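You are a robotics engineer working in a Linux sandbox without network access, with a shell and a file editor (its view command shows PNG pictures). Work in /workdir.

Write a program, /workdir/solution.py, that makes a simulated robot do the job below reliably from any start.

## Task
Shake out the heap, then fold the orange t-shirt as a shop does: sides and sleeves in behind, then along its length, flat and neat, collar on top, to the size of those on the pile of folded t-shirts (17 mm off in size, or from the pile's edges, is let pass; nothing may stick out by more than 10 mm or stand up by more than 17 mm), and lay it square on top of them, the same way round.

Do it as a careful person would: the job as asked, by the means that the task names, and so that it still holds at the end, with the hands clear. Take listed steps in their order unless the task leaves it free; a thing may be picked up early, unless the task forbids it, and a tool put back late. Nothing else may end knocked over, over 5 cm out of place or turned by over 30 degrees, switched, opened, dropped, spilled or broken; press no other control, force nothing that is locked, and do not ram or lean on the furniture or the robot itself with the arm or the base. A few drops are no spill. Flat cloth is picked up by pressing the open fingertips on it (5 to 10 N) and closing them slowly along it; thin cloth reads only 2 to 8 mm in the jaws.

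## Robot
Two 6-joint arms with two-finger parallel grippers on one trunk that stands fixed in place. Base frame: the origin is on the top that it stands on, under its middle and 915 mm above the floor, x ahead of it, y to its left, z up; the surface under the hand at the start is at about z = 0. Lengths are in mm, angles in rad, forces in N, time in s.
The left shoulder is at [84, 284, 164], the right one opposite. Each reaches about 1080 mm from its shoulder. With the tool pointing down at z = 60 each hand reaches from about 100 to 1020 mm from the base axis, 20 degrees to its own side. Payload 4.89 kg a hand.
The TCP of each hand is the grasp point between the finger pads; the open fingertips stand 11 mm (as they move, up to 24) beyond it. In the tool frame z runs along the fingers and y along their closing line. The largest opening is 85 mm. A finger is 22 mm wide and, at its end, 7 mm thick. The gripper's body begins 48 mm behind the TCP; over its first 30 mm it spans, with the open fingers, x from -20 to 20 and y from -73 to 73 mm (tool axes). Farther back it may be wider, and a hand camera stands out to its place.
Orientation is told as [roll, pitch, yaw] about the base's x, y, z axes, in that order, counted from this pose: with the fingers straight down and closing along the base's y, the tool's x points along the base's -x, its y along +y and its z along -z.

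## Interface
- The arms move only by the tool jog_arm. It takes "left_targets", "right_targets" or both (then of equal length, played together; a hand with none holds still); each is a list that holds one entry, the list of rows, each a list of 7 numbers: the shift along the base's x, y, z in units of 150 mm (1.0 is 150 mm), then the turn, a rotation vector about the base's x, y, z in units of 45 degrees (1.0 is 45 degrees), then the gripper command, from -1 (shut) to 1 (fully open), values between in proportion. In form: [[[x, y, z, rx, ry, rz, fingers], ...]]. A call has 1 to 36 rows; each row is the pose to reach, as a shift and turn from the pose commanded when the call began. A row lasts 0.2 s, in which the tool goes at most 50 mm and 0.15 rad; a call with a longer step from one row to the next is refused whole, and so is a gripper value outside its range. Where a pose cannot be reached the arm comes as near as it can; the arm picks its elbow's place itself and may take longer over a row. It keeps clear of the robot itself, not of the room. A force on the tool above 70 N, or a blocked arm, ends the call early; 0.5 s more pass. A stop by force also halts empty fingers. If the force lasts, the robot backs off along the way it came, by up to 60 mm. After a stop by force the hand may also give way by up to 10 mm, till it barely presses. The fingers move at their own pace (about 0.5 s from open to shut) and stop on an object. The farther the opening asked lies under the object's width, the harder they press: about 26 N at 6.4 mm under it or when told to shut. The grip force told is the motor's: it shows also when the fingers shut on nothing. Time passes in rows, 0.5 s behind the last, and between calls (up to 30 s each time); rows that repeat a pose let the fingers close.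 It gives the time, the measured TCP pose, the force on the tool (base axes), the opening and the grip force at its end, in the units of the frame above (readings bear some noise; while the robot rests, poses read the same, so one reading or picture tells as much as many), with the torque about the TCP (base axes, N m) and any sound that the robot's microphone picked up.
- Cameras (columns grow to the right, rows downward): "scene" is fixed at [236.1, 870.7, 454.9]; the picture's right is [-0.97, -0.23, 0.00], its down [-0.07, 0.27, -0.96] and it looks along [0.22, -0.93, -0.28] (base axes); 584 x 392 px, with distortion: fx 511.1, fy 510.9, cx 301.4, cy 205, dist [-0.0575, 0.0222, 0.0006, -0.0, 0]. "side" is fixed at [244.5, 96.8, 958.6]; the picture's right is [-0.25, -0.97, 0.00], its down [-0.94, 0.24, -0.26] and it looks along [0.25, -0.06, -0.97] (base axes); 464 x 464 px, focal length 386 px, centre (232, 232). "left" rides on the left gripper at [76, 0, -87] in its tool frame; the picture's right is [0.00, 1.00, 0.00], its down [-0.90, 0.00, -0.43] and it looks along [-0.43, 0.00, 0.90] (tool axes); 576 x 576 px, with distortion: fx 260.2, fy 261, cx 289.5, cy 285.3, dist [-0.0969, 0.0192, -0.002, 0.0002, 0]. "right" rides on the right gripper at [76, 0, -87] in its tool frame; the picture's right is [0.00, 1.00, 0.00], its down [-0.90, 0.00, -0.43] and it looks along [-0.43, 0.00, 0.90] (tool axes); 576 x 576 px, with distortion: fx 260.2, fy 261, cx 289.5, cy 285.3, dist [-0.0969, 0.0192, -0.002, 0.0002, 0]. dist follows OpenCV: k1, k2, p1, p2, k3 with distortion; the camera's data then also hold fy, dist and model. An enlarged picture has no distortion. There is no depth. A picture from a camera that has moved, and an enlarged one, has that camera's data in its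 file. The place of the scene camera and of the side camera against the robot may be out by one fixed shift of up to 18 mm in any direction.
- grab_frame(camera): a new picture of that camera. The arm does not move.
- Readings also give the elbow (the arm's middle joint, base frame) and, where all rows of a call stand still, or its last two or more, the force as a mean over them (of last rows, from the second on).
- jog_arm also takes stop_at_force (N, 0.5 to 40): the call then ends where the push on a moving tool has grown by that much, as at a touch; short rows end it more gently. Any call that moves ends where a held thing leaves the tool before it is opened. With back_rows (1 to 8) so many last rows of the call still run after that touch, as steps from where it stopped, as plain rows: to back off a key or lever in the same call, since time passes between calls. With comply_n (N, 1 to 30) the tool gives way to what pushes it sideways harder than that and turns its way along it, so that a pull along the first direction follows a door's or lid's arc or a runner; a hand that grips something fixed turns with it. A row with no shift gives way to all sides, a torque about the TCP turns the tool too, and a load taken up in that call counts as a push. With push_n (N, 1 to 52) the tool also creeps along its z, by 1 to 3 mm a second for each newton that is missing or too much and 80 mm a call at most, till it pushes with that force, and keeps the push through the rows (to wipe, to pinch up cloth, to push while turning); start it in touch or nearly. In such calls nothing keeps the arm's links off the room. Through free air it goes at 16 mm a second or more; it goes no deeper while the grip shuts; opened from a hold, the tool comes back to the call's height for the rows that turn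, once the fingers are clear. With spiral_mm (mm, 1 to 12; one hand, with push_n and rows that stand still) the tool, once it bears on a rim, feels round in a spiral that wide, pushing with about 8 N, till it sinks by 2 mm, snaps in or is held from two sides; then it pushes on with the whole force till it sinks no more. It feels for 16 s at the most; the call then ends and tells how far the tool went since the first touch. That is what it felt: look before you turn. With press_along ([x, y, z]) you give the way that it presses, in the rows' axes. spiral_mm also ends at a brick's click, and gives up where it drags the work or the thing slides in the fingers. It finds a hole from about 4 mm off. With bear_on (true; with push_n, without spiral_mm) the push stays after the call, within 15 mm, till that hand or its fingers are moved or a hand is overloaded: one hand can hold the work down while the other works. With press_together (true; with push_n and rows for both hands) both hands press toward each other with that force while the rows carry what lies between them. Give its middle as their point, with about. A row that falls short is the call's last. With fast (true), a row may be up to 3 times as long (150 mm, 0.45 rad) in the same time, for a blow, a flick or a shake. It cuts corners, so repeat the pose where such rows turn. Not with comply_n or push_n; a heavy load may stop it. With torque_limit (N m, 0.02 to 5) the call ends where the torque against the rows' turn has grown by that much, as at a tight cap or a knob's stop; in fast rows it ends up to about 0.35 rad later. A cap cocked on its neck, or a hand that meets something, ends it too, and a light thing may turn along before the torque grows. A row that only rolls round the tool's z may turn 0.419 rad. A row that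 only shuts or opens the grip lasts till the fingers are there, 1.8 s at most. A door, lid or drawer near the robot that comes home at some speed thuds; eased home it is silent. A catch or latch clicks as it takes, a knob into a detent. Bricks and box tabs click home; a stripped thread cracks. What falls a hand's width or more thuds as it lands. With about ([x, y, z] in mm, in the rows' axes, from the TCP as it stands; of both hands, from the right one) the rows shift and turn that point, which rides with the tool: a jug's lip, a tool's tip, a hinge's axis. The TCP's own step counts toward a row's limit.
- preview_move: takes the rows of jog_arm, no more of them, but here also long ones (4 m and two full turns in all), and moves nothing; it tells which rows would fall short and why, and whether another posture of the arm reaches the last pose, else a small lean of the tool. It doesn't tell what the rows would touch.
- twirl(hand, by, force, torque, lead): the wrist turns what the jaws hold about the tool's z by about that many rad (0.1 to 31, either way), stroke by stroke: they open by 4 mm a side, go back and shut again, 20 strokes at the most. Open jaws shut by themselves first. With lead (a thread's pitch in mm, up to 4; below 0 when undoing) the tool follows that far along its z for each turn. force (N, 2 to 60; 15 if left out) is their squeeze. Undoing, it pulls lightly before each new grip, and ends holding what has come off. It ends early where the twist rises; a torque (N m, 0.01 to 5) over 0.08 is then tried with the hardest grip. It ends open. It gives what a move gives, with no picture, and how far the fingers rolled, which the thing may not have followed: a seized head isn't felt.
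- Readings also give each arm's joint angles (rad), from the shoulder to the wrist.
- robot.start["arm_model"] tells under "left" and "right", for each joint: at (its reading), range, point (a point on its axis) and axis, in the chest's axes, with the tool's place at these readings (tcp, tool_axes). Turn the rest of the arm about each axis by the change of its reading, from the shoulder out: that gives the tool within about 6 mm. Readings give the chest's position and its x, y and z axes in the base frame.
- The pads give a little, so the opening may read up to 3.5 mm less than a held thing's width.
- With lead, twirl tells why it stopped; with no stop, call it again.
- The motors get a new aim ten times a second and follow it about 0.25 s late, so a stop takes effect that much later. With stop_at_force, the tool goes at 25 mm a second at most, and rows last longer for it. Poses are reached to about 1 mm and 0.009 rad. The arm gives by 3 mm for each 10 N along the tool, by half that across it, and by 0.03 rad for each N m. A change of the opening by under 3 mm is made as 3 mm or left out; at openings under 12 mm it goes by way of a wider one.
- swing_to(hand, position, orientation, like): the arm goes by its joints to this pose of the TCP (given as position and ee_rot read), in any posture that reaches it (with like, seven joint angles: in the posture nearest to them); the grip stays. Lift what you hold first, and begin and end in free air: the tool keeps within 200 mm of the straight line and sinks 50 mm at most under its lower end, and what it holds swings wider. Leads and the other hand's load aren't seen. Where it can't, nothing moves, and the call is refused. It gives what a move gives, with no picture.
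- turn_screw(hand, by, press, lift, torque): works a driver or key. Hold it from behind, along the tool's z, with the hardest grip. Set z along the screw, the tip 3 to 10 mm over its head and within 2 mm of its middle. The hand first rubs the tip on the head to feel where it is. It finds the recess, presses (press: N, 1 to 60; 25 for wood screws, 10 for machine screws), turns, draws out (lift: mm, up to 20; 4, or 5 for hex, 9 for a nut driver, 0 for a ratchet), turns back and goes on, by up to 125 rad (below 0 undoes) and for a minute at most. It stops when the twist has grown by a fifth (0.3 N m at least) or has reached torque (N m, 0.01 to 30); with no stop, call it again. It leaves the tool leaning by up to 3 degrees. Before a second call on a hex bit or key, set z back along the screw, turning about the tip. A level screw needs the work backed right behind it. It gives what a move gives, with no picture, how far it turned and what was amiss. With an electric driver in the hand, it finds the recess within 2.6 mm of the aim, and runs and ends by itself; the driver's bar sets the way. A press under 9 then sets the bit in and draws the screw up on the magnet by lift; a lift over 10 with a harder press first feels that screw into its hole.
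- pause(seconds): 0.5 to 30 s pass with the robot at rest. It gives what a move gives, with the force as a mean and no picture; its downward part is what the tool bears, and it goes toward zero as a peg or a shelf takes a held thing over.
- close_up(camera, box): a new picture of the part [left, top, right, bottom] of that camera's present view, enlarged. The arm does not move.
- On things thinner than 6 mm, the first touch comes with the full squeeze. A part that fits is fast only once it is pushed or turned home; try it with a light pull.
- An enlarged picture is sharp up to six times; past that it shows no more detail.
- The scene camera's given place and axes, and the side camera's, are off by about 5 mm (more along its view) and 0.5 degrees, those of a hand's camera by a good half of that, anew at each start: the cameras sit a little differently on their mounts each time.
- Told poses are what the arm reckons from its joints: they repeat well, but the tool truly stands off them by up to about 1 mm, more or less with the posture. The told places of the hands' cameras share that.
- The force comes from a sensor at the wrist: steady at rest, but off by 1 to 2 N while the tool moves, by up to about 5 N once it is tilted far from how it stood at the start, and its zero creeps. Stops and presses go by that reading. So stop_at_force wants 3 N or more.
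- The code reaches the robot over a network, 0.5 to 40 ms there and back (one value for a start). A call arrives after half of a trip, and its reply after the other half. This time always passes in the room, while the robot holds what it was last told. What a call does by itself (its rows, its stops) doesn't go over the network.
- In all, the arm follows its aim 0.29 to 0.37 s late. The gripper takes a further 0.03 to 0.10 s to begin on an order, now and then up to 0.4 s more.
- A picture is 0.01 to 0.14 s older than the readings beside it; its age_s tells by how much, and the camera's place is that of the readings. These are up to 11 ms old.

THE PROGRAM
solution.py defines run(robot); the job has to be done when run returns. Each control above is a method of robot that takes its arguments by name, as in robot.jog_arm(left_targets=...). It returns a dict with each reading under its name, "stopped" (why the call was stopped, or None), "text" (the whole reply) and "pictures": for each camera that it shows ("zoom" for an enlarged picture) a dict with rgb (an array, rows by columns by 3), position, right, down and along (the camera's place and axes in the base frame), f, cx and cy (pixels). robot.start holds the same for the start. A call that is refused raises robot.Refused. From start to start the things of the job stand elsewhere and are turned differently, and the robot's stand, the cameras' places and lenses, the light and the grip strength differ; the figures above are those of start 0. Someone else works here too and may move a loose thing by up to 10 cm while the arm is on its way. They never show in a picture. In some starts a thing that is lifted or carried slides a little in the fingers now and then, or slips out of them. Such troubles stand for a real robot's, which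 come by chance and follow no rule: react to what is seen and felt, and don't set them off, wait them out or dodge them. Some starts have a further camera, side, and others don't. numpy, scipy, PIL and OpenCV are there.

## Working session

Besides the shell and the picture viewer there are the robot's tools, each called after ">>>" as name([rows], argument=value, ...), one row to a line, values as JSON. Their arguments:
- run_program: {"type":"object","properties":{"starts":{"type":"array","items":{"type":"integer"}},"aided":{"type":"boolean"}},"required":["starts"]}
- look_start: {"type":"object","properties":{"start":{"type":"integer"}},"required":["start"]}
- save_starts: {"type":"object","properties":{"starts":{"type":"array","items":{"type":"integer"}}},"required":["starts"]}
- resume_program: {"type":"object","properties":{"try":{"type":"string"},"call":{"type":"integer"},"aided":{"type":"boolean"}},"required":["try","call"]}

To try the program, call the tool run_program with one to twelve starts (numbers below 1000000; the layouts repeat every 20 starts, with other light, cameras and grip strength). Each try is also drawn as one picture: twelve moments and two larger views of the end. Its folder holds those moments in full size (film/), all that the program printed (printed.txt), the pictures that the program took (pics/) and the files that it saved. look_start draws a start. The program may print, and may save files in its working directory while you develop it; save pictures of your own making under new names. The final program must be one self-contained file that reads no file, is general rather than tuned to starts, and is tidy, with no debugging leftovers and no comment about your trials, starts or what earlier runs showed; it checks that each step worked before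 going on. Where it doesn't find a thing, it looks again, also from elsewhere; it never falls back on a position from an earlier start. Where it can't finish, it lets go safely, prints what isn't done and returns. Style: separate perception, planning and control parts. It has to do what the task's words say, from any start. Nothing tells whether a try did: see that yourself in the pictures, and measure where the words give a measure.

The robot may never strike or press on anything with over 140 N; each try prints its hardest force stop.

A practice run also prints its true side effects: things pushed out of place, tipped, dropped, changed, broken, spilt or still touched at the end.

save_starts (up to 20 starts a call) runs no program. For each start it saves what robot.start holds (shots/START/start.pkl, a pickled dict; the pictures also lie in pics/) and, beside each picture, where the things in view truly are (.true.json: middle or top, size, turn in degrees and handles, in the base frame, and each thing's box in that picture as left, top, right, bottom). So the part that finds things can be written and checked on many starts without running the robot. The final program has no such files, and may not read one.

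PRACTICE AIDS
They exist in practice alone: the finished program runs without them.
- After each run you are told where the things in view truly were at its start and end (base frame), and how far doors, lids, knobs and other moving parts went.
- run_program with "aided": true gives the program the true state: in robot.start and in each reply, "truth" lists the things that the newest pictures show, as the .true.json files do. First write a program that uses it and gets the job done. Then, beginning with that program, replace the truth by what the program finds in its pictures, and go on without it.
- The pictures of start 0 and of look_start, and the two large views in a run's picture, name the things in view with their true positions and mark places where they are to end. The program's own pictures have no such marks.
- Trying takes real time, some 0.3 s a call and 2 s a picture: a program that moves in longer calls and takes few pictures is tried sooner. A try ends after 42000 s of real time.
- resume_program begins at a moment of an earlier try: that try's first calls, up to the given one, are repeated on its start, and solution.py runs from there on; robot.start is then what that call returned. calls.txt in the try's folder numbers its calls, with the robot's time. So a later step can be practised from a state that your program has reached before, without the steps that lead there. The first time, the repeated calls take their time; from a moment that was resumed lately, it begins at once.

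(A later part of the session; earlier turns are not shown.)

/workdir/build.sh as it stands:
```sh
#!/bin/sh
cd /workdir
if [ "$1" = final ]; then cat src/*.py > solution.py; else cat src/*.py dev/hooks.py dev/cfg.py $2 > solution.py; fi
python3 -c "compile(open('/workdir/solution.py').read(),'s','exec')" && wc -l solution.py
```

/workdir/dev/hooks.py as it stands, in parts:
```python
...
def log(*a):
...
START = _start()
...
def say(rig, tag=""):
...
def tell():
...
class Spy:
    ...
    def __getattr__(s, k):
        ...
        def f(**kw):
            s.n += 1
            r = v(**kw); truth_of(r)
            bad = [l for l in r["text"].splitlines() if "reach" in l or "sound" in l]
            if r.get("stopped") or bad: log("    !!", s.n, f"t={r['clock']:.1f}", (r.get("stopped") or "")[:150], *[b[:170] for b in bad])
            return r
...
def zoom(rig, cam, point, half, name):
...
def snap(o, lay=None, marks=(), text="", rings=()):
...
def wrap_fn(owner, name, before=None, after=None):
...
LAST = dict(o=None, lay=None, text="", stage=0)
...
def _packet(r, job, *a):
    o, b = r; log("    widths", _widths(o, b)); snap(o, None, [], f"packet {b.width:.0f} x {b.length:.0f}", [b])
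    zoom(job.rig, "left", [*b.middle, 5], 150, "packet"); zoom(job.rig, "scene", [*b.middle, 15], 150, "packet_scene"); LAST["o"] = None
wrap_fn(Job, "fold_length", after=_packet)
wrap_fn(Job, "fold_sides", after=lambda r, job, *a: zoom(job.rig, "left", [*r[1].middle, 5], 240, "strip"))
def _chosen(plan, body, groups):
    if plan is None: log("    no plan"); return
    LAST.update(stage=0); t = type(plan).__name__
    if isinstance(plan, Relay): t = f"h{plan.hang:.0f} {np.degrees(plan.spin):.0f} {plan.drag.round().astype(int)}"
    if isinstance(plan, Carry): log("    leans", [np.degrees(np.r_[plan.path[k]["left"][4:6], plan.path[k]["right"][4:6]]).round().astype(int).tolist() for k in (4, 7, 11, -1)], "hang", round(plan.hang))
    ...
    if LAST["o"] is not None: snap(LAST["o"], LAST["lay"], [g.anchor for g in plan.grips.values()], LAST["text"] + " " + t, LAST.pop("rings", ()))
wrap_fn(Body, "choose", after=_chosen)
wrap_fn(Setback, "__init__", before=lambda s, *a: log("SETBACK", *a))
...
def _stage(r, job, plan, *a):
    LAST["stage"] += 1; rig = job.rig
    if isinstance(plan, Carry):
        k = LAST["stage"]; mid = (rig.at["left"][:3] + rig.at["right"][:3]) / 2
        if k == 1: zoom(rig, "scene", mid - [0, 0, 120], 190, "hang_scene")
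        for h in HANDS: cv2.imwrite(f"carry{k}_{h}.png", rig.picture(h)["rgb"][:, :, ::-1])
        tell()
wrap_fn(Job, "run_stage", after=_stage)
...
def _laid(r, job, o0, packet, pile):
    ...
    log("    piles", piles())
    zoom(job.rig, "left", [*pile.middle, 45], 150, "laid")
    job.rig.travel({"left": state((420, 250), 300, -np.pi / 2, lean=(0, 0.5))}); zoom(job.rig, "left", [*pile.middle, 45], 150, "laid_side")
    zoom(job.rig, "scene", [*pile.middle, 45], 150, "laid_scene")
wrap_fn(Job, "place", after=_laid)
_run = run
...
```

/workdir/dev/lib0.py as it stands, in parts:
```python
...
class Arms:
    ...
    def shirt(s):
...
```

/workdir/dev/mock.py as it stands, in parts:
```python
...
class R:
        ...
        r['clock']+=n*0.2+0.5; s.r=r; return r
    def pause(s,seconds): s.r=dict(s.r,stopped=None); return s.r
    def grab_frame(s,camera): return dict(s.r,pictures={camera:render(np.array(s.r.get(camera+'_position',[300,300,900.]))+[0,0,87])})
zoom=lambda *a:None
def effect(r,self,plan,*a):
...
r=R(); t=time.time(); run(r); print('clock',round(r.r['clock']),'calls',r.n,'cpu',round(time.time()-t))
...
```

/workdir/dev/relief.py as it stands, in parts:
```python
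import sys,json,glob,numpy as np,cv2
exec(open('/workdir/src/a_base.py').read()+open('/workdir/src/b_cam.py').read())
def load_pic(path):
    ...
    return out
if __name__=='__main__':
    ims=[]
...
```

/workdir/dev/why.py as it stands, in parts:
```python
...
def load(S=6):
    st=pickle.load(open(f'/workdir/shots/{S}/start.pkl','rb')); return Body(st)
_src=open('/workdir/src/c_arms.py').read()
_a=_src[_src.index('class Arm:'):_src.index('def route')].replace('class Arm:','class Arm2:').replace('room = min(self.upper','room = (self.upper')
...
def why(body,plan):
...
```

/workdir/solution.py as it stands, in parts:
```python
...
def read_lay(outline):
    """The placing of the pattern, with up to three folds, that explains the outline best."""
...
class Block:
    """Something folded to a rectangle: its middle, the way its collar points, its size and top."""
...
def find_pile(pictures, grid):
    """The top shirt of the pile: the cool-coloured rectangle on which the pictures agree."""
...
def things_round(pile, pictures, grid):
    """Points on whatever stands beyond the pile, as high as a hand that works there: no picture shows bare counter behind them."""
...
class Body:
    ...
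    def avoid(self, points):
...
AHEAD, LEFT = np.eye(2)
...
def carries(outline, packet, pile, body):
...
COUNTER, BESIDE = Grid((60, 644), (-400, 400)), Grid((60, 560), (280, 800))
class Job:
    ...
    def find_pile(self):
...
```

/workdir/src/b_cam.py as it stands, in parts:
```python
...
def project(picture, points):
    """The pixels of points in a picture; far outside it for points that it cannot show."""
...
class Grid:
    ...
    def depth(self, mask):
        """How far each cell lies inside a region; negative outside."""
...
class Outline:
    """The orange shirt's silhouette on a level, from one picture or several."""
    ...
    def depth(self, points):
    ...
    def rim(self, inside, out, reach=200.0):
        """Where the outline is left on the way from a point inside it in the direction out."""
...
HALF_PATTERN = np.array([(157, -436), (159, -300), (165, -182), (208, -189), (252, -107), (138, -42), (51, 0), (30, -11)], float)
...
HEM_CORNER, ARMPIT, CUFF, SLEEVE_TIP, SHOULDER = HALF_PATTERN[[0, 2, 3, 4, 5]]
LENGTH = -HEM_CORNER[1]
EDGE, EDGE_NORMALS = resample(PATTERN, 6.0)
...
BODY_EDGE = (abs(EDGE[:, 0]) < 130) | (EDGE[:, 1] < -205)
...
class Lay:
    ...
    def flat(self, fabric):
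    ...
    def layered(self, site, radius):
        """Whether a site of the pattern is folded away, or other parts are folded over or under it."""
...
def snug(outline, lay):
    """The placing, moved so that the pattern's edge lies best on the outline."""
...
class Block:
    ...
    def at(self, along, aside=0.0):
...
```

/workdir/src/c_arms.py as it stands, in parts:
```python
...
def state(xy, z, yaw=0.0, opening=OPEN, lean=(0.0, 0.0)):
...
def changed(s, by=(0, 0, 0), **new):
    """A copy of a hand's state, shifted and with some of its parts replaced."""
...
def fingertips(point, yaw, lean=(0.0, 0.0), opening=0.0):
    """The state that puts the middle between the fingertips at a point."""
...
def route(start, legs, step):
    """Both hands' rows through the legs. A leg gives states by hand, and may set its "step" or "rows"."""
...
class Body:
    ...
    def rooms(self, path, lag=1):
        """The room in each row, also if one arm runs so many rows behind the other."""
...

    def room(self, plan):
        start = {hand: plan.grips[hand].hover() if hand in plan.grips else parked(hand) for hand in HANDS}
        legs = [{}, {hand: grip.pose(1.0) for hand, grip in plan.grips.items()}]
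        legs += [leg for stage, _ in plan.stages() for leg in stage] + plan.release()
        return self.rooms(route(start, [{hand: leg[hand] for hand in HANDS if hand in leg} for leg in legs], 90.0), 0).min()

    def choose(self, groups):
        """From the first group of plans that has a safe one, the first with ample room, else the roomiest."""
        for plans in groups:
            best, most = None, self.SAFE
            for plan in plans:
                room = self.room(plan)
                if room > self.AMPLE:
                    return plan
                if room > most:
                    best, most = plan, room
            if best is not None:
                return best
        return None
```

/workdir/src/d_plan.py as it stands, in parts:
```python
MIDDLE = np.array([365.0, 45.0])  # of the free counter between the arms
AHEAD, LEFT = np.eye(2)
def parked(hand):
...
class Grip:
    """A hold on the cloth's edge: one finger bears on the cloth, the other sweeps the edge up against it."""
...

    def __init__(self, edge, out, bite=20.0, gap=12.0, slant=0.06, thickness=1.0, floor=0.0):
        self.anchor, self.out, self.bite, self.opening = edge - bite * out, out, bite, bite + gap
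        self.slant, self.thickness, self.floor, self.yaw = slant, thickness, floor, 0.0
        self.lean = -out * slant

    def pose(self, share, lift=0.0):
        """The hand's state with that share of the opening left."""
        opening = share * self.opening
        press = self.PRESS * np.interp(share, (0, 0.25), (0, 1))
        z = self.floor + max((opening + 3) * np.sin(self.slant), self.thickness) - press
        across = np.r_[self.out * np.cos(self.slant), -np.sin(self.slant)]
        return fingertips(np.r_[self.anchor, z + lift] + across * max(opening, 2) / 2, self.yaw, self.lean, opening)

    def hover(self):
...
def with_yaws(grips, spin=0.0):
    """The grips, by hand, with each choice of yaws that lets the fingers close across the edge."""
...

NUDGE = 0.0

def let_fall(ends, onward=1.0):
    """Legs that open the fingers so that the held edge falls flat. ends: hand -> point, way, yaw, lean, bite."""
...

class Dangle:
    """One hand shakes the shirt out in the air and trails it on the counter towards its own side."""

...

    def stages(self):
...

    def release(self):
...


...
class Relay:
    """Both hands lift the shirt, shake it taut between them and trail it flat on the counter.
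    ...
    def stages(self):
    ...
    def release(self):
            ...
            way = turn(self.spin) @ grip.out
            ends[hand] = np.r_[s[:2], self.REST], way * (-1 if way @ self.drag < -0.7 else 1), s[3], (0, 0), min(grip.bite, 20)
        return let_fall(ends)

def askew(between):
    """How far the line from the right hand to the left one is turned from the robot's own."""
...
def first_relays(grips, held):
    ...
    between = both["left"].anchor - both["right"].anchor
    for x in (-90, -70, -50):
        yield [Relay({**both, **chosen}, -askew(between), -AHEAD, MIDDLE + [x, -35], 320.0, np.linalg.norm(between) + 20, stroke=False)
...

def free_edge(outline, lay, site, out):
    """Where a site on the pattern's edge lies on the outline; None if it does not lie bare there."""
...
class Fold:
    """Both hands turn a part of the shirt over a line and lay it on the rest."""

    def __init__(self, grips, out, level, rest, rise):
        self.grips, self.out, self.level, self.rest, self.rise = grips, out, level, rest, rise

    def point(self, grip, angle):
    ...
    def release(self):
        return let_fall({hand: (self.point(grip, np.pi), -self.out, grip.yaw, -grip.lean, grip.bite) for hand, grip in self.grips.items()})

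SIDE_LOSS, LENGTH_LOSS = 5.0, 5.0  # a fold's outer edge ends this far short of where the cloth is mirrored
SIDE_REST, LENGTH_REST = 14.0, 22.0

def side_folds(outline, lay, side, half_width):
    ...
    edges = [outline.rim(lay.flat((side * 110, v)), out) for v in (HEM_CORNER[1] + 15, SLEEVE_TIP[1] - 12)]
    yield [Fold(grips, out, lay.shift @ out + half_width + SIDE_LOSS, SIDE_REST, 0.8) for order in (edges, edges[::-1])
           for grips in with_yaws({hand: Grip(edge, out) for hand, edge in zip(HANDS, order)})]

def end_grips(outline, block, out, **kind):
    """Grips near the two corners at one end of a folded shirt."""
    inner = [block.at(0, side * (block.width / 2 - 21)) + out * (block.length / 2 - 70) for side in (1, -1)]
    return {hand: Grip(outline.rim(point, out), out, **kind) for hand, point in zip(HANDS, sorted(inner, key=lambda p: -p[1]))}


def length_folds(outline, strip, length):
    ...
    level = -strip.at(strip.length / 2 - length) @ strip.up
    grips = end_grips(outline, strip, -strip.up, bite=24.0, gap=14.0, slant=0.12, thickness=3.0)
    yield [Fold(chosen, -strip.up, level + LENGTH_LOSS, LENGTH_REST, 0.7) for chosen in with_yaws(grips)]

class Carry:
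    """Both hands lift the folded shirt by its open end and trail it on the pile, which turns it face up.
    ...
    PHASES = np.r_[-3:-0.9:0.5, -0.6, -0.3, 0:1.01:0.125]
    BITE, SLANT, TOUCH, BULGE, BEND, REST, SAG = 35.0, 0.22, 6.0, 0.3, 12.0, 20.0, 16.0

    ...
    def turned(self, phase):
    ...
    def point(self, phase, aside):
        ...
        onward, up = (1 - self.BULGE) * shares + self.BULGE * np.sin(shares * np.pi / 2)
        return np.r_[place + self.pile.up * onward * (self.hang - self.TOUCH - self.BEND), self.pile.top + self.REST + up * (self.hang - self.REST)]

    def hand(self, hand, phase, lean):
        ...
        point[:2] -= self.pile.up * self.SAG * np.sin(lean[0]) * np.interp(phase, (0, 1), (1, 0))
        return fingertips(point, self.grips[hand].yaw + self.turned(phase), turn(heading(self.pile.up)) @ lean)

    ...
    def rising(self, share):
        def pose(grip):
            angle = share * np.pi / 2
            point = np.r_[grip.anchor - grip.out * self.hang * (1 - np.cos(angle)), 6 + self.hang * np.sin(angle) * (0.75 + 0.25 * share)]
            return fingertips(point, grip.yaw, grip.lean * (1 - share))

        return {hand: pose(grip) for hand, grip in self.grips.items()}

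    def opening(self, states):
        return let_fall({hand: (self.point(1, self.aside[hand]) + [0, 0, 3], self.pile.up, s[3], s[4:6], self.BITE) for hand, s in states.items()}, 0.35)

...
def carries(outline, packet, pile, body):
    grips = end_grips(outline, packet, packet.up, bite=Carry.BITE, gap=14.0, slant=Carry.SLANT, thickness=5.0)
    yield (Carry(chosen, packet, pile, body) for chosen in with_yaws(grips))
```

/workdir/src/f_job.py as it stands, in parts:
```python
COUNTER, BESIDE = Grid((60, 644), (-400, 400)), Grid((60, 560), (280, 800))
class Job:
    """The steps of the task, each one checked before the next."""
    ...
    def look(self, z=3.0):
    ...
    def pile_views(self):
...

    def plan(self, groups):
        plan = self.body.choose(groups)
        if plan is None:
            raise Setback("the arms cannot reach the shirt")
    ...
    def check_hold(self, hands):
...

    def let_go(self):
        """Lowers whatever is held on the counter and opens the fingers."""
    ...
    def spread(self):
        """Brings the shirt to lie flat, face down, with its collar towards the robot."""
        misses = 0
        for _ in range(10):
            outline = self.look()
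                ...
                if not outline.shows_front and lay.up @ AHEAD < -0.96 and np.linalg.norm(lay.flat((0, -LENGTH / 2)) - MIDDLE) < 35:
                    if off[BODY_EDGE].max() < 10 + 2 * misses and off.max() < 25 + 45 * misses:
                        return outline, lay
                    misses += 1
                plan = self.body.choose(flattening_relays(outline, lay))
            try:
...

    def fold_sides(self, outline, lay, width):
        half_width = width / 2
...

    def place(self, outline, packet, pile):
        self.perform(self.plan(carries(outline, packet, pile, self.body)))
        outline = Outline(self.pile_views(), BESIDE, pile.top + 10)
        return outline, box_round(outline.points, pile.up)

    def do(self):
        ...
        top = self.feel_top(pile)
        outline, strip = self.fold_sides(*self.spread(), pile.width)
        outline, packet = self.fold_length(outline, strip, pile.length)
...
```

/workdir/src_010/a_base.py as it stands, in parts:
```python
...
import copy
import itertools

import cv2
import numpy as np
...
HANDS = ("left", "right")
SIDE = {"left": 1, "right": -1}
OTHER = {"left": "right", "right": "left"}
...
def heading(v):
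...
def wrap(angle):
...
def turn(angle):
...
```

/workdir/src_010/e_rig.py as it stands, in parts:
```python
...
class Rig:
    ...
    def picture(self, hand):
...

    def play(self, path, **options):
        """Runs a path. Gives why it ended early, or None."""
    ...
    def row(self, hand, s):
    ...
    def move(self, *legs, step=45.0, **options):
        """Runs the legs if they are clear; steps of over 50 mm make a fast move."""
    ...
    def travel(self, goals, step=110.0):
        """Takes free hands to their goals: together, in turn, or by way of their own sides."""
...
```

View /tmp/m.png

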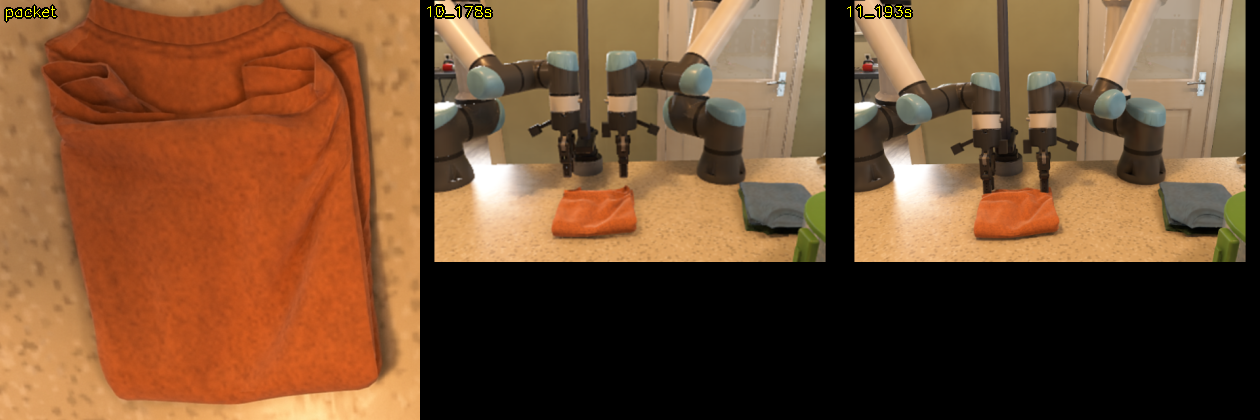

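```bash
cd /workdir && rm -rf src_011 && cp -r src src_011
python3 - <<'EOF'
import re
def sub(f, a, b):
    s=open(f).read(); assert s.count(a)==1,(f,a[:50],s.count(a)); open(f,'w').write(s.replace(a,b))
sub('src/a_base.py',"import itertools\n","import itertools\nimport re\n")
f='src/c_arms.py'
s=open(f).read()
s=s[:s.index("    def room(self, plan):")]+'''    def room(self, plan):
        legs = plan.legs()
        start = {hand: legs[0].get(hand, parked(hand)) for hand in HANDS}
        return self.rooms(route(start, legs, 90.0), 0).min()

    def safe(self, groups):
        """The safe plans, group by group: those with ample room in their order, then the others by their room."""
        for plans in groups:
            tight = []
            for plan in plans:
                room = self.room(plan)
                if room > self.AMPLE:
                    yield plan
                elif room > self.SAFE:
                    tight.append((room, plan))
            yield from (plan for _, plan in sorted(tight, key=lambda entry: -entry[0]))


'''
open(f,'w').write(s)

f='src/e_rig.py'
sub(f,'''    def play(self, path, **options):''','''    def reaches(self, legs):
        """Whether the robot itself finds nothing against the legs, once it is at the first one."""
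        now, rows = dict(self.at), {hand: [] for hand in HANDS}
        for leg in legs:
            now.update(leg)
            for hand in HANDS:
                rows[hand].append(self.row(hand, now[hand]))
        try:
            text = self.robot.preview_move(**{hand + "_targets": [rows[hand]] for hand in HANDS})["text"]
        except self.robot.Refused:
            return True
        return all(short.strip() == "1" for short in re.findall(r"fall short: row ([\\d, ]+)", text))

    def play(self, path, **options):''')

f='src/d_plan.py'
sub(f,'''    def __init__(self, edge, out, bite=20.0, gap=12.0, slant=0.06, thickness=1.0, floor=0.0):
        self.anchor, self.out, self.bite, self.opening = edge - bite * out, out, bite, bite + gap
        self.slant, self.thickness, self.floor, self.yaw = slant, thickness, floor, 0.0
        self.lean = -out * slant
''','''    def __init__(self, edge, out, bite=20.0, gap=12.0, slants=(0.06, 0.06), thickness=1.0, floor=0.0):
        self.anchor, self.out, self.bite, self.opening = edge - bite * out, out, bite, bite + gap
        self.slants, self.thickness, self.floor, self.yaw = slants, thickness, floor, 0.0
        self.lean = -out * slants[1]
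''')
sub(f,'''        opening = share * self.opening
        press = self.PRESS * np.interp(share, (0, 0.25), (0, 1))
        z = self.floor + max((opening + 3) * np.sin(self.slant), self.thickness) - press
        across = np.r_[self.out * np.cos(self.slant), -np.sin(self.slant)]
        return fingertips(np.r_[self.anchor, z + lift] + across * max(opening, 2) / 2, self.yaw, self.lean, opening)
''','''        opening, slant = share * self.opening, np.interp(share, (0.5, 1), self.slants[::-1])
        press = self.PRESS * np.interp(share, (0, 0.25), (0, 1))
        z = self.floor + max((opening + 3) * np.sin(slant), self.thickness) - press
        across = np.r_[self.out * np.cos(slant), -np.sin(slant)]
        return fingertips(np.r_[self.anchor, z + lift] + across * max(opening, 2) / 2, self.yaw, -self.out * slant, opening)
''')
s=open(f).read()
a=s.index("NUDGE = 0.0"); b=s.index("class Dangle:")
s=s[:a]+'''def let_fall(ends, opening, wipe=0.0):
    """Legs that open the outer fingers, so that the held edge falls, and wipe it flat. ends: hand -> point, way, yaw, lean."""
    def leg(onward, lift):
        return {hand: fingertips(point + np.r_[way * (opening / 2 - 2 + onward), lift], yaw, lean, opening)
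                for hand, (point, way, yaw, lean) in ends.items()}

    return [{**leg(0, 1), "rows": 3}, *[{**leg(wipe, 1), "step": 14}] * (wipe > 0), {**leg(wipe, 12), "rows": 2}, leg(wipe, 45)]


class Plan:
    """Grips to make, stages of legs to run while holding, each with its step, and legs that let go."""

    def legs(self):
        start = [{hand: grip.pose(1.0, lift) for hand, grip in self.grips.items()} for lift in (45, 0)]
        legs = start + [leg for stage, _ in self.stages() for leg in stage] + self.release()
        return [{hand: leg[hand] for hand in HANDS if hand in leg} for leg in legs]


class Stroke:
    """A hand strokes the cloth from one point to another, while the other hand may pin it down."""

    def __init__(self, hand, points, yaw, opening, leans=((0, 0), (0, 0)), pin=None):
        first, last = ({hand: fingertips(point, yaw, lean, opening)} for point, lean in zip(points, leans))
        if pin is not None:
            first[OTHER[hand]] = last[OTHER[hand]] = fingertips(pin, -yaw, opening=opening)
        self.keys = [(first, 40), (first, 8), (first, 0), (last, 0), (last, 40)]

    def legs(self):
        return [{hand: changed(s, (0, 0, lift)) for hand, s in states.items()} for states, lift in self.keys]


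'''+s[b:]
for c in ("Dangle","Relay","Fold","Carry"): s=s.replace(f"class {c}:",f"class {c}(Plan):")
open(f,'w').write(s)
sub(f,'''s[3], (0, 0), min(grip.bite, 20)
        return let_fall(ends)''','''s[3], (0, 0)
        return let_fall(ends, 32.0)''')
sub(f,"for x in (-90, -70, -50):","for x in (-120, -105, -90, -70, -50):")
s=open(f).read()
a=s.index("def free_edge("); b=s.index("class Fold(")
s=s[:a]+'''def hem_edges(outline, lay):
    """The places to hold the hem, next to its corners; None if a corner does not lie bare."""
    edges = []
    for side in (1, -1):
        site = (HEM_CORNER - [15, 0]) * [side, 1]
        beside = outline.rim(lay.flat((side * 100, 35 - LENGTH)), side * lay.across)
        edges.append(outline.rim(beside - 15 * side * lay.across, -lay.up))
        if lay.layered(site + [-10 * side, 10], 20) and lay.layered(site, 26) or np.linalg.norm(edges[-1] - lay.flat(site)) > 28:
            return None
    return edges


def shoulder_edges(outline, lay, sites, bare):
    """The places on the outline to hold sites on the shoulders; None if they do not lie there, or not bare if asked."""
    edges = [outline.rim(lay.flat(site) - 25 * lay.up, lay.up) for site in sites]
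    for site, edge in zip(sites, edges):
        stretch = lay.flat(EDGE[np.linalg.norm(EDGE - site, axis=1) < 30])
        if np.linalg.norm(edge - lay.flat(site)) > 14 or bare and (lay.layered(site, 26) or np.mean(abs(outline.depth(stretch))) > 8):
            return None
    return edges


def relays(lay, sites, edges, layouts):
    """Relays by two sites on the hem or on the shoulders. A layout is the collar's heading, the middle and whether to turn over."""
    if edges is None:
        return
    sign = 1 if sites[0][1] > -LENGTH / 2 else -1
    from_middle = sign * (np.mean(sites, 0)[1] + LENGTH / 2) - 20
    span = min(np.linalg.norm(sites[0] - sites[1]) + 2, np.linalg.norm(edges[0] - edges[1]) + 20)
    for angle, middle, over in layouts:
        spin, drag = wrap(angle - heading(lay.up) + np.pi * over), sign * turn(angle)[:, 0]
        for slide, order in itertools.product((25.0,) if sign < 0 else (90.0, 40.0), (edges, edges[::-1])):
            first = askew(order[0] - order[1])
            if max(abs(first), abs(first + spin)) < 2.2:
                yield [Relay(grips, spin, drag, middle + drag * from_middle, LENGTH / 2 + from_middle, span, slide)
                       for grips in with_yaws({hand: Grip(edge, sign * lay.up) for hand, edge in zip(HANDS, order)}, spin)]


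def flattening_relays(outline, lay):
    """Relays that bring the shirt nearer to lying flat and face down with its collar towards the robot, best first."""
    crosswise = [(side * 1.47, MIDDLE + [0, 15], over) for side in (-1, 1) for over in (False, True)]
    hem = [(HEM_CORNER - [15, 0]) * [side, 1] for side in (1, -1)]
    yield from relays(lay, hem, hem_edges(outline, lay), [(np.pi, MIDDLE, outline.shows_front)] + crosswise)
    for bare, places in itertools.product((True, False), ((125, -125), (125, -90), (90, -125), (90, -90), (125, -70), (70, -125))):
        sites = [np.array([u, np.interp(abs(u), *HALF_PATTERN[[6, 5, 4]].T)]) for u in places]
        yield from relays(lay, sites, shoulder_edges(outline, lay, sites, bare), crosswise[::-1])


def sleeve_strokes(lay, hand):
    """Strokes from the shirt's middle out over the sleeve on a hand's side."""
    side = np.sign(lay.across @ LEFT) * SIDE[hand]
    points = [np.r_[lay.flat((side * u, v)), 0.3] for u, v in ((65, -108), (255, -148))]
    yield [Stroke(hand, points, -SIDE[hand] * np.pi / 2, 40.0, pin=np.r_[lay.flat((-side * 70, -110)), -1.0])]


'''+s[b:]
open(f,'w').write(s)
sub(f,'''    def __init__(self, grips, out, level, rest, rise):
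        self.grips, self.out, self.level, self.rest, self.rise = grips, out, level, rest, rise
''','''    def __init__(self, grips, out, level, rest, rise, wipe):
        self.grips, self.out, self.level, self.rest, self.rise, self.wipe = grips, out, level, rest, rise, wipe
''')
sub(f,'''        return let_fall({hand: (self.point(grip, np.pi), -self.out, grip.yaw, -grip.lean, grip.bite) for hand, grip in self.grips.items()})''',
'''        ends = {hand: (self.point(grip, np.pi), -self.out, grip.yaw, -grip.lean) for hand, grip in self.grips.items()}
        return let_fall(ends, 32.0, self.wipe)''')
sub(f,"SIDE_REST, LENGTH_REST = 14.0, 22.0","SIDE_REST, LENGTH_REST = 10.0, 14.0\nSIDE_WIPE, LENGTH_WIPE = 0.0, 28.0")
sub(f,"SIDE_REST, 0.8)","SIDE_REST, 0.8, SIDE_WIPE)")
sub(f,"LENGTH_REST, 0.7)","LENGTH_REST, 0.7, LENGTH_WIPE)")
sub(f,'''def end_grips(outline, block, out, **kind):
    """Grips near the two corners at one end of a folded shirt."""
    inner = [block.at(0, side * (block.width / 2 - 21)) + out * (block.length / 2 - 70) for side in (1, -1)]
    return {hand: Grip(outline.rim(point, out), out, **kind) for hand, point in zip(HANDS, sorted(inner, key=lambda p: -p[1]))}
''','''def end_grips(outline, block, out, inset=21.0, splay=0.0, **kind):
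    """Grips near the two corners at one end of a folded shirt, turned outwards by splay."""
    grips = {}
    for hand in HANDS:
        aside = block.left * np.sign(block.left @ LEFT) * SIDE[hand]
        inner = outline.rim(block.middle + out * (block.length / 2 - 55), aside) - aside * inset
        grips[hand] = Grip(outline.rim(inner, out), out * np.cos(splay) + aside * np.sin(splay), **kind)
    return grips
''')
sub(f,"slant=0.12, thickness=3.0","slants=(0.12, 0.12), thickness=3.0")
sub(f,"BITE, SLANT, TOUCH, BULGE, BEND, REST, SAG = 35.0, 0.22, 6.0, 0.3, 12.0, 20.0, 16.0","BITE, INSET, SPLAY, TOUCH, BULGE, ROLL, REST, SAG = 35.0, 21.0, 0.0, 0.0, 0.6, 5.0, 11.0, 16.0")
sub(f,"onward * (self.hang - self.TOUCH - self.BEND)","onward * (self.hang + self.ROLL)")
sub(f,"        return fingertips(point, self.grips[hand].yaw + self.turned(phase), turn(heading(self.pile.up)) @ lean)",
"""        yaw = self.grips[hand].yaw + self.turned(phase) + SIDE[hand] * self.SPLAY * np.interp(phase, (0.4, 1), (1, 2))
        return fingertips(point, yaw, turn(heading(self.pile.up)) @ lean)""")
sub(f,'''        def pose(grip):
            angle = share * np.pi / 2
            point = np.r_[grip.anchor - grip.out * self.hang * (1 - np.cos(angle)), 6 + self.hang * np.sin(angle) * (0.75 + 0.25 * share)]
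            return fingertips(point, grip.yaw, grip.lean * (1 - share))

        return {hand: pose(grip) for hand, grip in self.grips.items()}
''','''        angle = share * np.pi / 2
        shift = np.r_[-self.packet.up * self.hang * (1 - np.cos(angle)), 6 + self.hang * np.sin(angle) * (0.75 + 0.25 * share)]
        return {hand: fingertips(np.r_[grip.anchor, 0] + shift, grip.yaw + SIDE[hand] * self.SPLAY * share, grip.lean * (1 - share))
                for hand, grip in self.grips.items()}
''')
sub(f,'''        return let_fall({hand: (self.point(1, self.aside[hand]) + [0, 0, 3], self.pile.up, s[3], s[4:6], self.BITE) for hand, s in states.items()}, 0.35)''',
'''        return let_fall({hand: (self.point(1, self.aside[hand]), turn(SIDE[hand] * self.SPLAY) @ self.pile.up, s[3], s[4:6])
                         for hand, s in states.items()}, 26.0)''')
sub(f,"bite=Carry.BITE, gap=14.0, slant=Carry.SLANT, thickness=5.0)","Carry.INSET, Carry.SPLAY, bite=Carry.BITE, gap=14.0, slants=(0.14, 0.22), thickness=7.0)")
s=open(f).read()
s+='''SMOOTH = 14.0


def shoulder_strokes(pile, side):
    """Strokes along one side of the laid shirt, towards its collar."""
    for start in (-10, 15, 40):
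        points = [np.r_[pile.at(along, side * (pile.width / 2 - 24)), pile.top + SMOOTH] for along in (start, pile.length / 2 + 4)]
        yield [Stroke("left", points, heading(pile.up), 10.0, (pile.up * first, pile.up * last)) for first in (0.0, -0.3) for last in (0.2, 0.4)]


'''
open(f,'w').write(s)

f='src/f_job.py'
sub(f,'''    def plan(self, groups):
        plan = self.body.choose(groups)
''','''    def choose(self, groups):
        return next((plan for plan in self.body.safe(groups) if self.rig.reaches(plan.legs())), None)

    def plan(self, groups):
        plan = self.choose(groups)
''')
sub(f,'''    def let_go(self):''','''    def stroke(self, plan):
        if plan is not None:
            above, *legs = plan.legs()
            self.rig.travel(above)
            self.rig.move(*legs, step=22.0)

    def let_go(self):''')
sub(f,'''                    if off[BODY_EDGE].max() < 10 + 2 * misses and off.max() < 25 + 45 * misses:
                        return outline, lay
                    misses += 1
                plan = self.body.choose(flattening_relays(outline, lay))''','''                    if off[BODY_EDGE].max() < 16 + 6 * misses:
                        return outline, lay
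                    misses += 1
                plan = self.choose(flattening_relays(outline, lay))''')
sub(f,'''    def fold_sides(self''','''    def smooth_sleeves(self, outline, lay):
        for hand in HANDS:
            self.stroke(self.choose(sleeve_strokes(lay, hand)))
        outline = self.look()
        return outline, snug(outline, lay)

    def fold_sides(self''')
sub(f,'''        outline = Outline(self.pile_views(), BESIDE, pile.top + 10)
''','''        self.smooth_top(pile)
        outline = Outline(self.pile_views(), BESIDE, pile.top + 10)
''')
sub(f,'''    def place(self''','''    def smooth_top(self, pile):
        self.rig.travel({"right": parked("right")})
        for side in (1, -1):
            self.stroke(self.choose(shoulder_strokes(pile, side)))

    def place(self''')
sub(f,"self.fold_sides(*self.spread(), pile.width)","self.fold_sides(*self.smooth_sleeves(*self.spread()), pile.width)")

f='dev/hooks.py'
sub(f,"def _chosen(plan, body, groups):\n","def _chosen(plan, job, groups):\n    body = job.body\n")
sub(f,'''    LAST.update(stage=0); t = type(plan).__name__
''','''    if isinstance(plan, Stroke):
        log("    stroke", round(body.room(plan)), [np.round(list(k[0].values())[0], 1).tolist() for k in plan.keys[2:4]]); return
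    LAST.update(stage=0); t = type(plan).__name__
''')
sub(f,'wrap_fn(Body, "choose", after=_chosen)','''wrap_fn(Job, "choose", after=_chosen)
wrap_fn(Rig, "reaches", after=lambda ok, *a: ok or log("    preview refuses"))
def scan(rig, middle, name, half=150):
    out = []
    for dy in (-70, 70):
        rig.travel({"left": state((max(middle[0] + 110, 390), middle[1] + dy), 340 + middle[2]), "right": parked("right")})
        pic = rig.picture("left"); u, v = project(pic, np.array(middle, float)); r = 1.15 * half * pic["f"] / np.linalg.norm(np.array(middle) - pic["position"])
        out.append(dict(rig.robot.close_up(camera="left", box=[int(max(0, u - r)), int(max(0, v - r)), int(min(576, u + r)), int(min(576, v + r))])["pictures"]["zoom"]))
    pickle.dump((middle, out), open(name + ".pkl", "wb")); log("    scan", name); tell()
def tips(rig, name):
    for h in HANDS: cv2.imwrite(f"{name}_{h}.png", cv2.resize(rig.robot.close_up(camera=h, box=[199, 220, 379, 400])["pictures"]["zoom"]["rgb"][:, :, ::-1], (400, 400)))
_pinch = Job.pinch
def _watched(job, grips, others=()):
    if next(iter(grips.values())).thickness < 5: return _pinch(job, grips, others)
    rig = job.rig; P = lambda *a: {h: g.pose(*a) for h, g in grips.items()}
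    rig.travel(P(1.0, 45)); rig.move(P(1.0, 12), {"rows": 2, **P(1.0)}); say(rig, "p1"); tips(rig, "tips1")
    rig.move(P(0.75), P(0.5)); say(rig, "p.5"); tips(rig, "tips2")
    rig.move(P(0.25), P(0), P(0)); tips(rig, "tips3"); job.check_hold(grips)
Job.pinch = _watched
def _sleeves(job, o, lay): snap(o, lay, [], LAST["text"] + " sleeves")
wrap_fn(Job, "smooth_sleeves", before=_sleeves)
wrap_fn(Job, "smooth_top", before=lambda job, pile: (job.rig.travel({"right": parked("right")}), scan(job.rig, [*pile.middle, 55], "laid")))''')
sub(f,'''    zoom(job.rig, "left", [*b.middle, 5], 150, "packet"); zoom(job.rig, "scene", [*b.middle, 15], 150, "packet_scene"); LAST["o"] = None''','''    scan(job.rig, [*b.middle, 13], "packet"); LAST["o"] = None''')
sub(f,'''zoom(job.rig, "left", [*r[1].middle, 5], 240, "strip"))''','''(scan(job.rig, [*r[1].at(100), 13], "strip"), job.look()))''')
sub(f,'''        if k == 1: zoom(rig, "scene", mid - [0, 0, 120], 190, "hang_scene")
        for h in HANDS: cv2.imwrite(f"carry{k}_{h}.png", rig.picture(h)["rgb"][:, :, ::-1])
        tell()''','''        if k == 1: zoom(rig, "scene", mid - [0, 0, 120], 190, "hang_scene")
        if k != 2: tips(rig, f"carry{k}"); tell()''')
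sub(f,'''    zoom(job.rig, "left", [*pile.middle, 45], 150, "laid")
''','''    scan(job.rig, [*pile.middle, 55], "smooth")
''')
sub(f,'''
    zoom(job.rig, "scene", [*pile.middle, 45], 150, "laid_scene")''','')
sub(f,'''if "reach" in l or "sound" in l]''','''if "reach" in l or "sound" in l or "short" in l]''')
sub('dev/mock.py',"    def pause(s","    def preview_move(s,**k): assert len(k['left_targets'][0])<=36; return dict(s.r,text='fine')\n    def pause(s")
sub('dev/mock.py',"zoom=lambda *a:None","zoom=scan=tips=lambda *a:None")
EOF
cat > dev/cfg.py <<'EOF'
_L = [0, 2, 4, 7, 9, 15, 5, 10, 11, 16, 6, 13]
_K = _L.index(START) if START in _L else START % 12
Carry.SPLAY, Carry.INSET, Carry.BITE = ((0.0, 21.0, 35.0), (0.45, 13.0, 32.0), (0.0, 14.0, 35.0), (0.45, 16.0, 40.0))[_K % 4]
if _K // 2 % 3 == 0: Job.smooth_sleeves = lambda job, o, lay: (o, lay)
Carry.BULGE = (0.5, 0.8, 0.65)[_K // 4]
SMOOTH = (13.0, 17.0, 15.0)[_K % 3]
LENGTH_REST = (12.0, 16.0)[_K // 3 % 2]
log("splay", Carry.SPLAY, "inset", Carry.INSET, "bite", Carry.BITE, "sleeves", _K // 2 % 3 != 0, "bulge", Carry.BULGE, "smooth", SMOOTH, "rest", LENGTH_REST)
EOF
./build.sh && python3 dev/mock.py 2 -40 | tail -32
```

```text
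1288 solution.py
splay 0.45 inset 13.0 bite 32.0 sleeves False bulge 0.5 smooth 17.0 rest 12.0
pile [276. 518.] -18.6 186 233 32.0 []
    room 57 {'right': -41}
  v1 s2 v1  Dangle
    room 16 {'left': 39, 'right': 0}
  v2 s2 v2  h320 -2 [-1  0]
    room 27 {'left': 140, 'right': 140}
  v3 s2 v3 m882 b189 s80 f0 h380 -145 [0 1]
    room 35 {'left': -6, 'right': -6}
  v4 s2 v4 m1656 b3 s2 f1 h416 -84 [1 0]
    sides [158, 160, 162, 164, 200, 179] [157, 159, 163, 163, 200, 180]
    room 19 {'left': 0, 'right': 0}
  v5 s2 v5 m1656 b3 s2 f0 side 1 93 Fold
    sides [95, 93, 93, 93, 95, 93] [158, 158, 162, 162, 200, 181]
    room 45 {'left': 0, 'right': 0}
  v6 s2 v6  side -1 93 Fold
    widths [189, 185, 187, 187, 189, 187]
    room 23 {'left': -90, 'right': 90}
  v7 s2 v7 strip 186 x 436 ->233 Fold
    widths [189, 189, 189, 189, 187, 187]
  v8 s2 v8 packet 187 x 235
pile [276. 518.] -18.6 186 233 32.0 []
    leans [[-27, 9, -29, 22], [-38, 13, -47, 22], [-16, 5, -25, 15], [5, -2, -9, 9]] hang 194
    room 16 {'left': -115, 'right': 117}
    stroke 75 [[288.9, 586.2, 84.0, -0.3, 0.0, -0.0, 10.0], [408.2, 546.2, 83.5, -0.3, 0.2, -0.1, 10.0]]
    stroke 44 [[251.7, 453.0, 82.9, -0.3, -0.3, 0.1, 10.0], [364.2, 415.2, 83.5, -0.3, 0.2, -0.1, 10.0]]
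  v9 s2 v9 185 x 236 off 1 1 0
    piles []
clock 129 calls 61 cpu 15
```

```bash
cd /workdir && ./build.sh final >/dev/null && cp solution.py /tmp/sol.py && cat > dev/states.py <<'EOF'
# replan on the looks of earlier runs: states.py run start...
import sys,glob,json,os
exec(open('/tmp/sol.py').read()); exec(open('/workdir/dev/why.py').read())
def load_pic(path):
    p = json.load(open(path[:-4] + ".json")); p["rgb"] = cv2.imread(path)[:, :, ::-1].copy(); return p
def looks(run,S):
    for f in sorted(glob.glob(f'/workdir/runs/{run}_start{S}/pics/*_left.png')):
        n=int(os.path.basename(f)[:3]); g=f.replace(f'{n:03d}_left',f'{n+1:03d}_right')
        if os.path.exists(g):
            a,b=load_pic(f),load_pic(g)
            if a['position'][2]>540 and b['position'][2]>540: yield n,[a,b]
if __name__=='__main__':
  for S in map(int,sys.argv[2:]):
    body=load(S%20); out=[]
    for n,P in looks(sys.argv[1],S):
        o=Outline(P,COUNTER)
        if o.area<88000 and o.area>45000 and n>90: continue
        lay=read_lay(o) if o.area>45000 else None
        if lay is None or lay.matched<=550: out.append('-'); continue
        p=next(body.safe(flattening_relays(o,lay)),None)
        out.append(f"m{lay.matched:.0f}:"+("NONE" if p is None else f"h{p.hang:.0f},{np.degrees(p.spin):.0f},{'x' if abs(p.drag[0])>.7 else '+y' if p.drag[1]>0 else '-y'},r{body.room(p):.0f}"))
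    print(S,*out,flush=True)
EOF
cat > /tmp/t12.py <<'EOF'
import sys; sys.argv=['x']; __name__='x'
exec(open('/workdir/dev/states.py').read())
class Box:
    def __init__(s,b): s.b=b
    def depth(s,P):
        d=np.asarray(P)-s.b.middle; a,l=d@s.b.up,d@s.b.left
        return np.minimum(np.minimum(s.b.length/2-np.clip(abs(l)-51,0,None)*0.48-a,a+s.b.length/2),s.b.width/2-abs(l))
    rim=Outline.rim
for S in (0,2,4,7,9,15,5,10,11,16,6,13):
    P=[load_pic(f) for f in sorted(glob.glob(f'/workdir/runs/011_start{S}/pics/*_left.png'))[1:3]]
    pile=find_pile(P,BESIDE); pile.top=42; body=load(S); T=things_round(pile,P,BESIDE); body.avoid(T)
    pk=Block(np.array([262.,45]),-AHEAD,190,222); r=[]
    for Carry.SPLAY,Carry.INSET,Carry.BITE in ((0,21,35),(.45,13,32)):
        p=next(next(carries(Box(pk),pk,pile,body))); r.append((why(body,p),np.degrees(np.r_[p.path[-1]['left'][4:6],p.path[-1]['right'][4:6]]).round()))
    print(S,pile.middle.round(),len(T),[next(body.safe(shoulder_strokes(pile,s)),None) is not None for s in (1,-1)],*r,sep='\n   ' if min(x[0][0] for x in r)<14 else ' ',flush=True)
EOF
(python3 dev/states.py 011 0 15 10 13 7 5 6 4 > /tmp/o1.txt &) ; python3 /tmp/t12.py | cut -c1-260; sleep 5; cat /tmp/o1.txt
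```

```text
0 [294. 516.] 210 [True, True] ((28, 'right far row 18/28 [269. 431. 214.] yaw 96'), array([ 0.,  0., -1., 11.])) ((25, 'right far row 22/28 [350. 448. 132.] yaw 81'), array([ 0.,  0., -1., 11.]))
2 [274. 516.] 122 [True, True] ((16, 'right wrist2 row 16/28 [174. 468. 233.] yaw 71'), array([ -2., -24., -11.,   4.])) ((16, 'right wrist2 row 16/28 [176. 474. 235.] yaw 71'), array([  2., -13., -11.,   4.]))
4 [284. 532.] 168 [True, True] ((22, 'right wrist2 row 16/28 [187. 471. 234.] yaw 78'), array([ 4., -7., -3., 12.])) ((22, 'right wrist2 row 16/28 [188. 477. 237.] yaw 78'), array([ 0.,  0., -3., 12.]))
7 [309. 507.] 213 [True, True] ((26, 'right far row 13/28 [328. 426. 263.] yaw 94'), array([ 6.,  0., -1., 11.])) ((25, 'right far row 20/28 [324. 434. 181.] yaw 90'), array([ 0.,  0., -1., 11.]))
9 [289. 514.] 181 [True, True] ((25, 'right post row 24/28 [352. 431.  77.] yaw 85'), array([ 5., -6.,  0.,  6.])) ((24, 'right post row 16/28 [197. 448. 238.] yaw 85'), array([ 5., -6.,  0.,  6.]))
15 [301. 524.] 258 [True, True] ((25, 'right far row 21/28 [332. 444. 156.] yaw 90'), array([ 6., -0.,  0., 11.])) ((26, 'right post row 21/28 [330. 450. 157.] yaw 80'), array([ 0.,  0.,  0., 11.]))
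5 [300. 503.] 162 [True, True] ((26, 'left things row 26/28 [386. 573.  87.] yaw -99'), array([ 14., -20.,   1.,   6.])) ((26, 'left things row 23/28 [369. 565. 105.] yaw -79'), array([10., -7.,  1.,  6.]))
10 [303. 500.] 223 [True, True] ((26, 'left things row 26/28 [378. 584.  89.] yaw -85'), array([ 0., -6.,  5.,  6.])) ((25, 'right far row 19/28 [297. 425. 201.] yaw 95'), array([ 0., -6.,  5.,  6.]))
11 [284. 504.] 142 [True, True] ((25, 'left things row 25/28 [369. 569.  77.] yaw -99'), array([16., -8., -5.,  7.])) ((25, 'right post row 16/28 [187. 443. 238.] yaw 81'), array([ 5., -7., -5.,  7.]))
16 [277. 532.] 106 [True, True] ((26, 'right far row 15/28 [252. 429. 261.] yaw 114'), array([ 0.,  0.,  6., 28.])) ((25, 'right post row 17/28 [245. 432. 231.] yaw 114'), array([ 0.,  0.,  4., 20.]))
6 [274. 501.] 146 [True, True] ((26, 'right far row 22/28 [325. 425. 131.] yaw 91'), array([ 0.,  0., -6., 11.])) ((26, 'right far row 17/28 [216. 426. 229.] yaw 91'), array([ 0.,  0., -6., 11.]))
13 [297. 527.] 180 [True, True] ((18, 'left things row 26/28 [393. 584.  87.] yaw -106'), array([  6., -20.,  -4.,   7.])) ((22, 'right wrist2 row 16/28 [197. 479. 237.] yaw 74'), array([17., -5., -4.,  7.]))
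0 - m960:h416,2,x,r26 - m936:h380,-137,+y,r29 m1098:h416,-87,x,r35 m1146:h416,0,x,r34 m1392:h416,1,x,r34 m1032:h389,86,+y,r30 -
15 - m690:h394,123,+y,r13 m624:NONE - - m924:h380,-52,+y,r27 m984:h416,-83,x,r28 m1080:h416,-84,x,r27 m990:h416,-84,x,r26 m966:h416,-84,x,r28
10 - m810:h416,5,x,r35 - m942:h380,-134,+y,r28 m750:h389,-1,+y,r31 m684:h416,-83,x,r32 m1008:h380,-135,+y,r29 m1032:h416,-84,x,r33 m804:h416,-1,x,r26 m876:h416,-0,x,r31
13 - m780:h416,-4,x,r35 - - m720:h380,-136,+y,r27 m900:h416,95,x,r30 - m684:h389,-140,+y,r14
7 - m912:h416,-0,x,r32 - m930:NONE m954:h416,-93,-y,r24 - m774:h380,-134,+y,r27 m1230:h416,97,x,r29 m984:h416,0,x,r32
5 - m984:h416,-6,x,r21 m906:h416,-5,x,r29 m678:h389,-137,+y,r12 m1014:h416,-83,x,r34 m960:h416,1,x,r32 m1194:h416,0,x,r31 m1236:h416,-2,x,r34 m828:h394,83,+y,r12 -
6 - m678:h394,134,+y,r12 m618:h380,-47,+y,r26 m852:h380,-52,+y,r27 m780:h416,-85,x,r34 m1068:h416,-3,x,r33 m978:h380,-1,+y,r25 m1020:h416,94,x,r29 m1044:h416,1,x,r32 m768:h394,86,+y,r14 -
4 - m612:h380,-48,+y,r25 m882:h416,-96,-y,r16 - m912:h380,-136,+y,r27 m1092:h416,98,x,r28 m1206:h416,-2,x,r34 m1266:h416,-1,x,r28 m780:h394,84,+y,r13 -
```

```bash
cd /workdir && cat > dev/ed.py <<'EOF'
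def sub(f, a, b):
    f = f if '/' in f else {'a':'src/a_base.py','b':'src/b_cam.py','c':'src/c_arms.py','d':'src/d_plan.py','e':'src/e_rig.py','f':'src/f_job.py','h':'dev/hooks.py'}[f]
    s=open(f).read(); assert s.count(a)==1,(f,a[:60],s.count(a)); open(f,'w').write(s.replace(a,b))
def between(f, a, b, new):
    f = f if '/' in f else {'a':'src/a_base.py','b':'src/b_cam.py','c':'src/c_arms.py','d':'src/d_plan.py','e':'src/e_rig.py','f':'src/f_job.py','h':'dev/hooks.py'}[f]
    s=open(f).read(); i=s.index(a); j=s.index(b,i+1) if b else len(s); open(f,'w').write(s[:i]+new+s[j:])
EOF
python3 - <<'EOF'
exec(open('/workdir/dev/ed.py').read())
sub('d','''    crosswise = [(side * 1.47, MIDDLE + [0, 15], over) for side in (-1, 1) for over in (False, True)]
''','''    def crosswise(easier):
        layouts = [(side * 1.47, MIDDLE + [0, 15], over) for side in (-1, 1) for over in (False, True)]
        return sorted(layouts, key=lambda layout: abs(wrap(layout[0] - heading(lay.up) + np.pi * layout[2])) - 0.2 * easier * layout[0])

''')
sub('d',"outline.shows_front)] + crosswise)","outline.shows_front)] + crosswise(-1))")
sub('d',"crosswise[::-1])","crosswise(1))")
sub('f',"for _ in range(10):","for _ in range(8):")
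EOF
./build.sh && python3 dev/mock.py 4 -40 front | tail -22 | cut -c1-120
```

```text
1291 solution.py
  v5 s4 v5 m1656 b3 s2 f0 sleeves
    stroke 18 [[255.6, 110.4, 22.8, -1.6, 0.0, 0.0, 40.0], [295.4, 300.4, 22.8, -1.6, 0.0, 0.0, 40.0]]
    stroke 46 [[255.8, -19.6, 22.8, 1.6, 0.0, 0.0, 40.0], [296.1, -209.6, 22.8, 1.6, 0.0, 0.0, 40.0]]
    sides [158, 160, 162, 164, 200, 179] [157, 159, 163, 163, 200, 180]
    room 19 {'left': 0, 'right': 0}
  v6 s4 v6  side 1 93 Fold
    sides [95, 93, 93, 93, 93, 93] [158, 158, 162, 162, 200, 181]
    room 45 {'left': 0, 'right': 0}
  v7 s4 v7  side -1 93 Fold
    widths [189, 185, 185, 185, 187, 187]
    room 23 {'left': -90, 'right': 90}
  v8 s4 v8 strip 186 x 436 ->235 Fold
    widths [189, 187, 187, 189, 187, 187]
  v9 s4 v9 packet 186 x 236
pile [287. 532.] -14.4 186 235 32.0 []
    leans [[-28, 7, -18, 22], [-44, 11, -42, 22], [-17, 4, -19, 17], [6, -1, -4, 7]] hang 190
    room 19 {'left': -90, 'right': 90}
    stroke 77 [[294.9, 601.7, 82.0, -0.3, 0.0, -0.0, 10.0], [417.8, 570.2, 81.5, -0.3, 0.2, -0.0, 10.0]]
    stroke 58 [[267.6, 466.3, 80.9, -0.3, -0.3, 0.1, 10.0], [383.5, 436.6, 81.5, -0.3, 0.2, -0.0, 10.0]]
  v10 s4 v10 185 x 237 off -0 0 1
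    piles []
clock 139 calls 66 cpu 13
```

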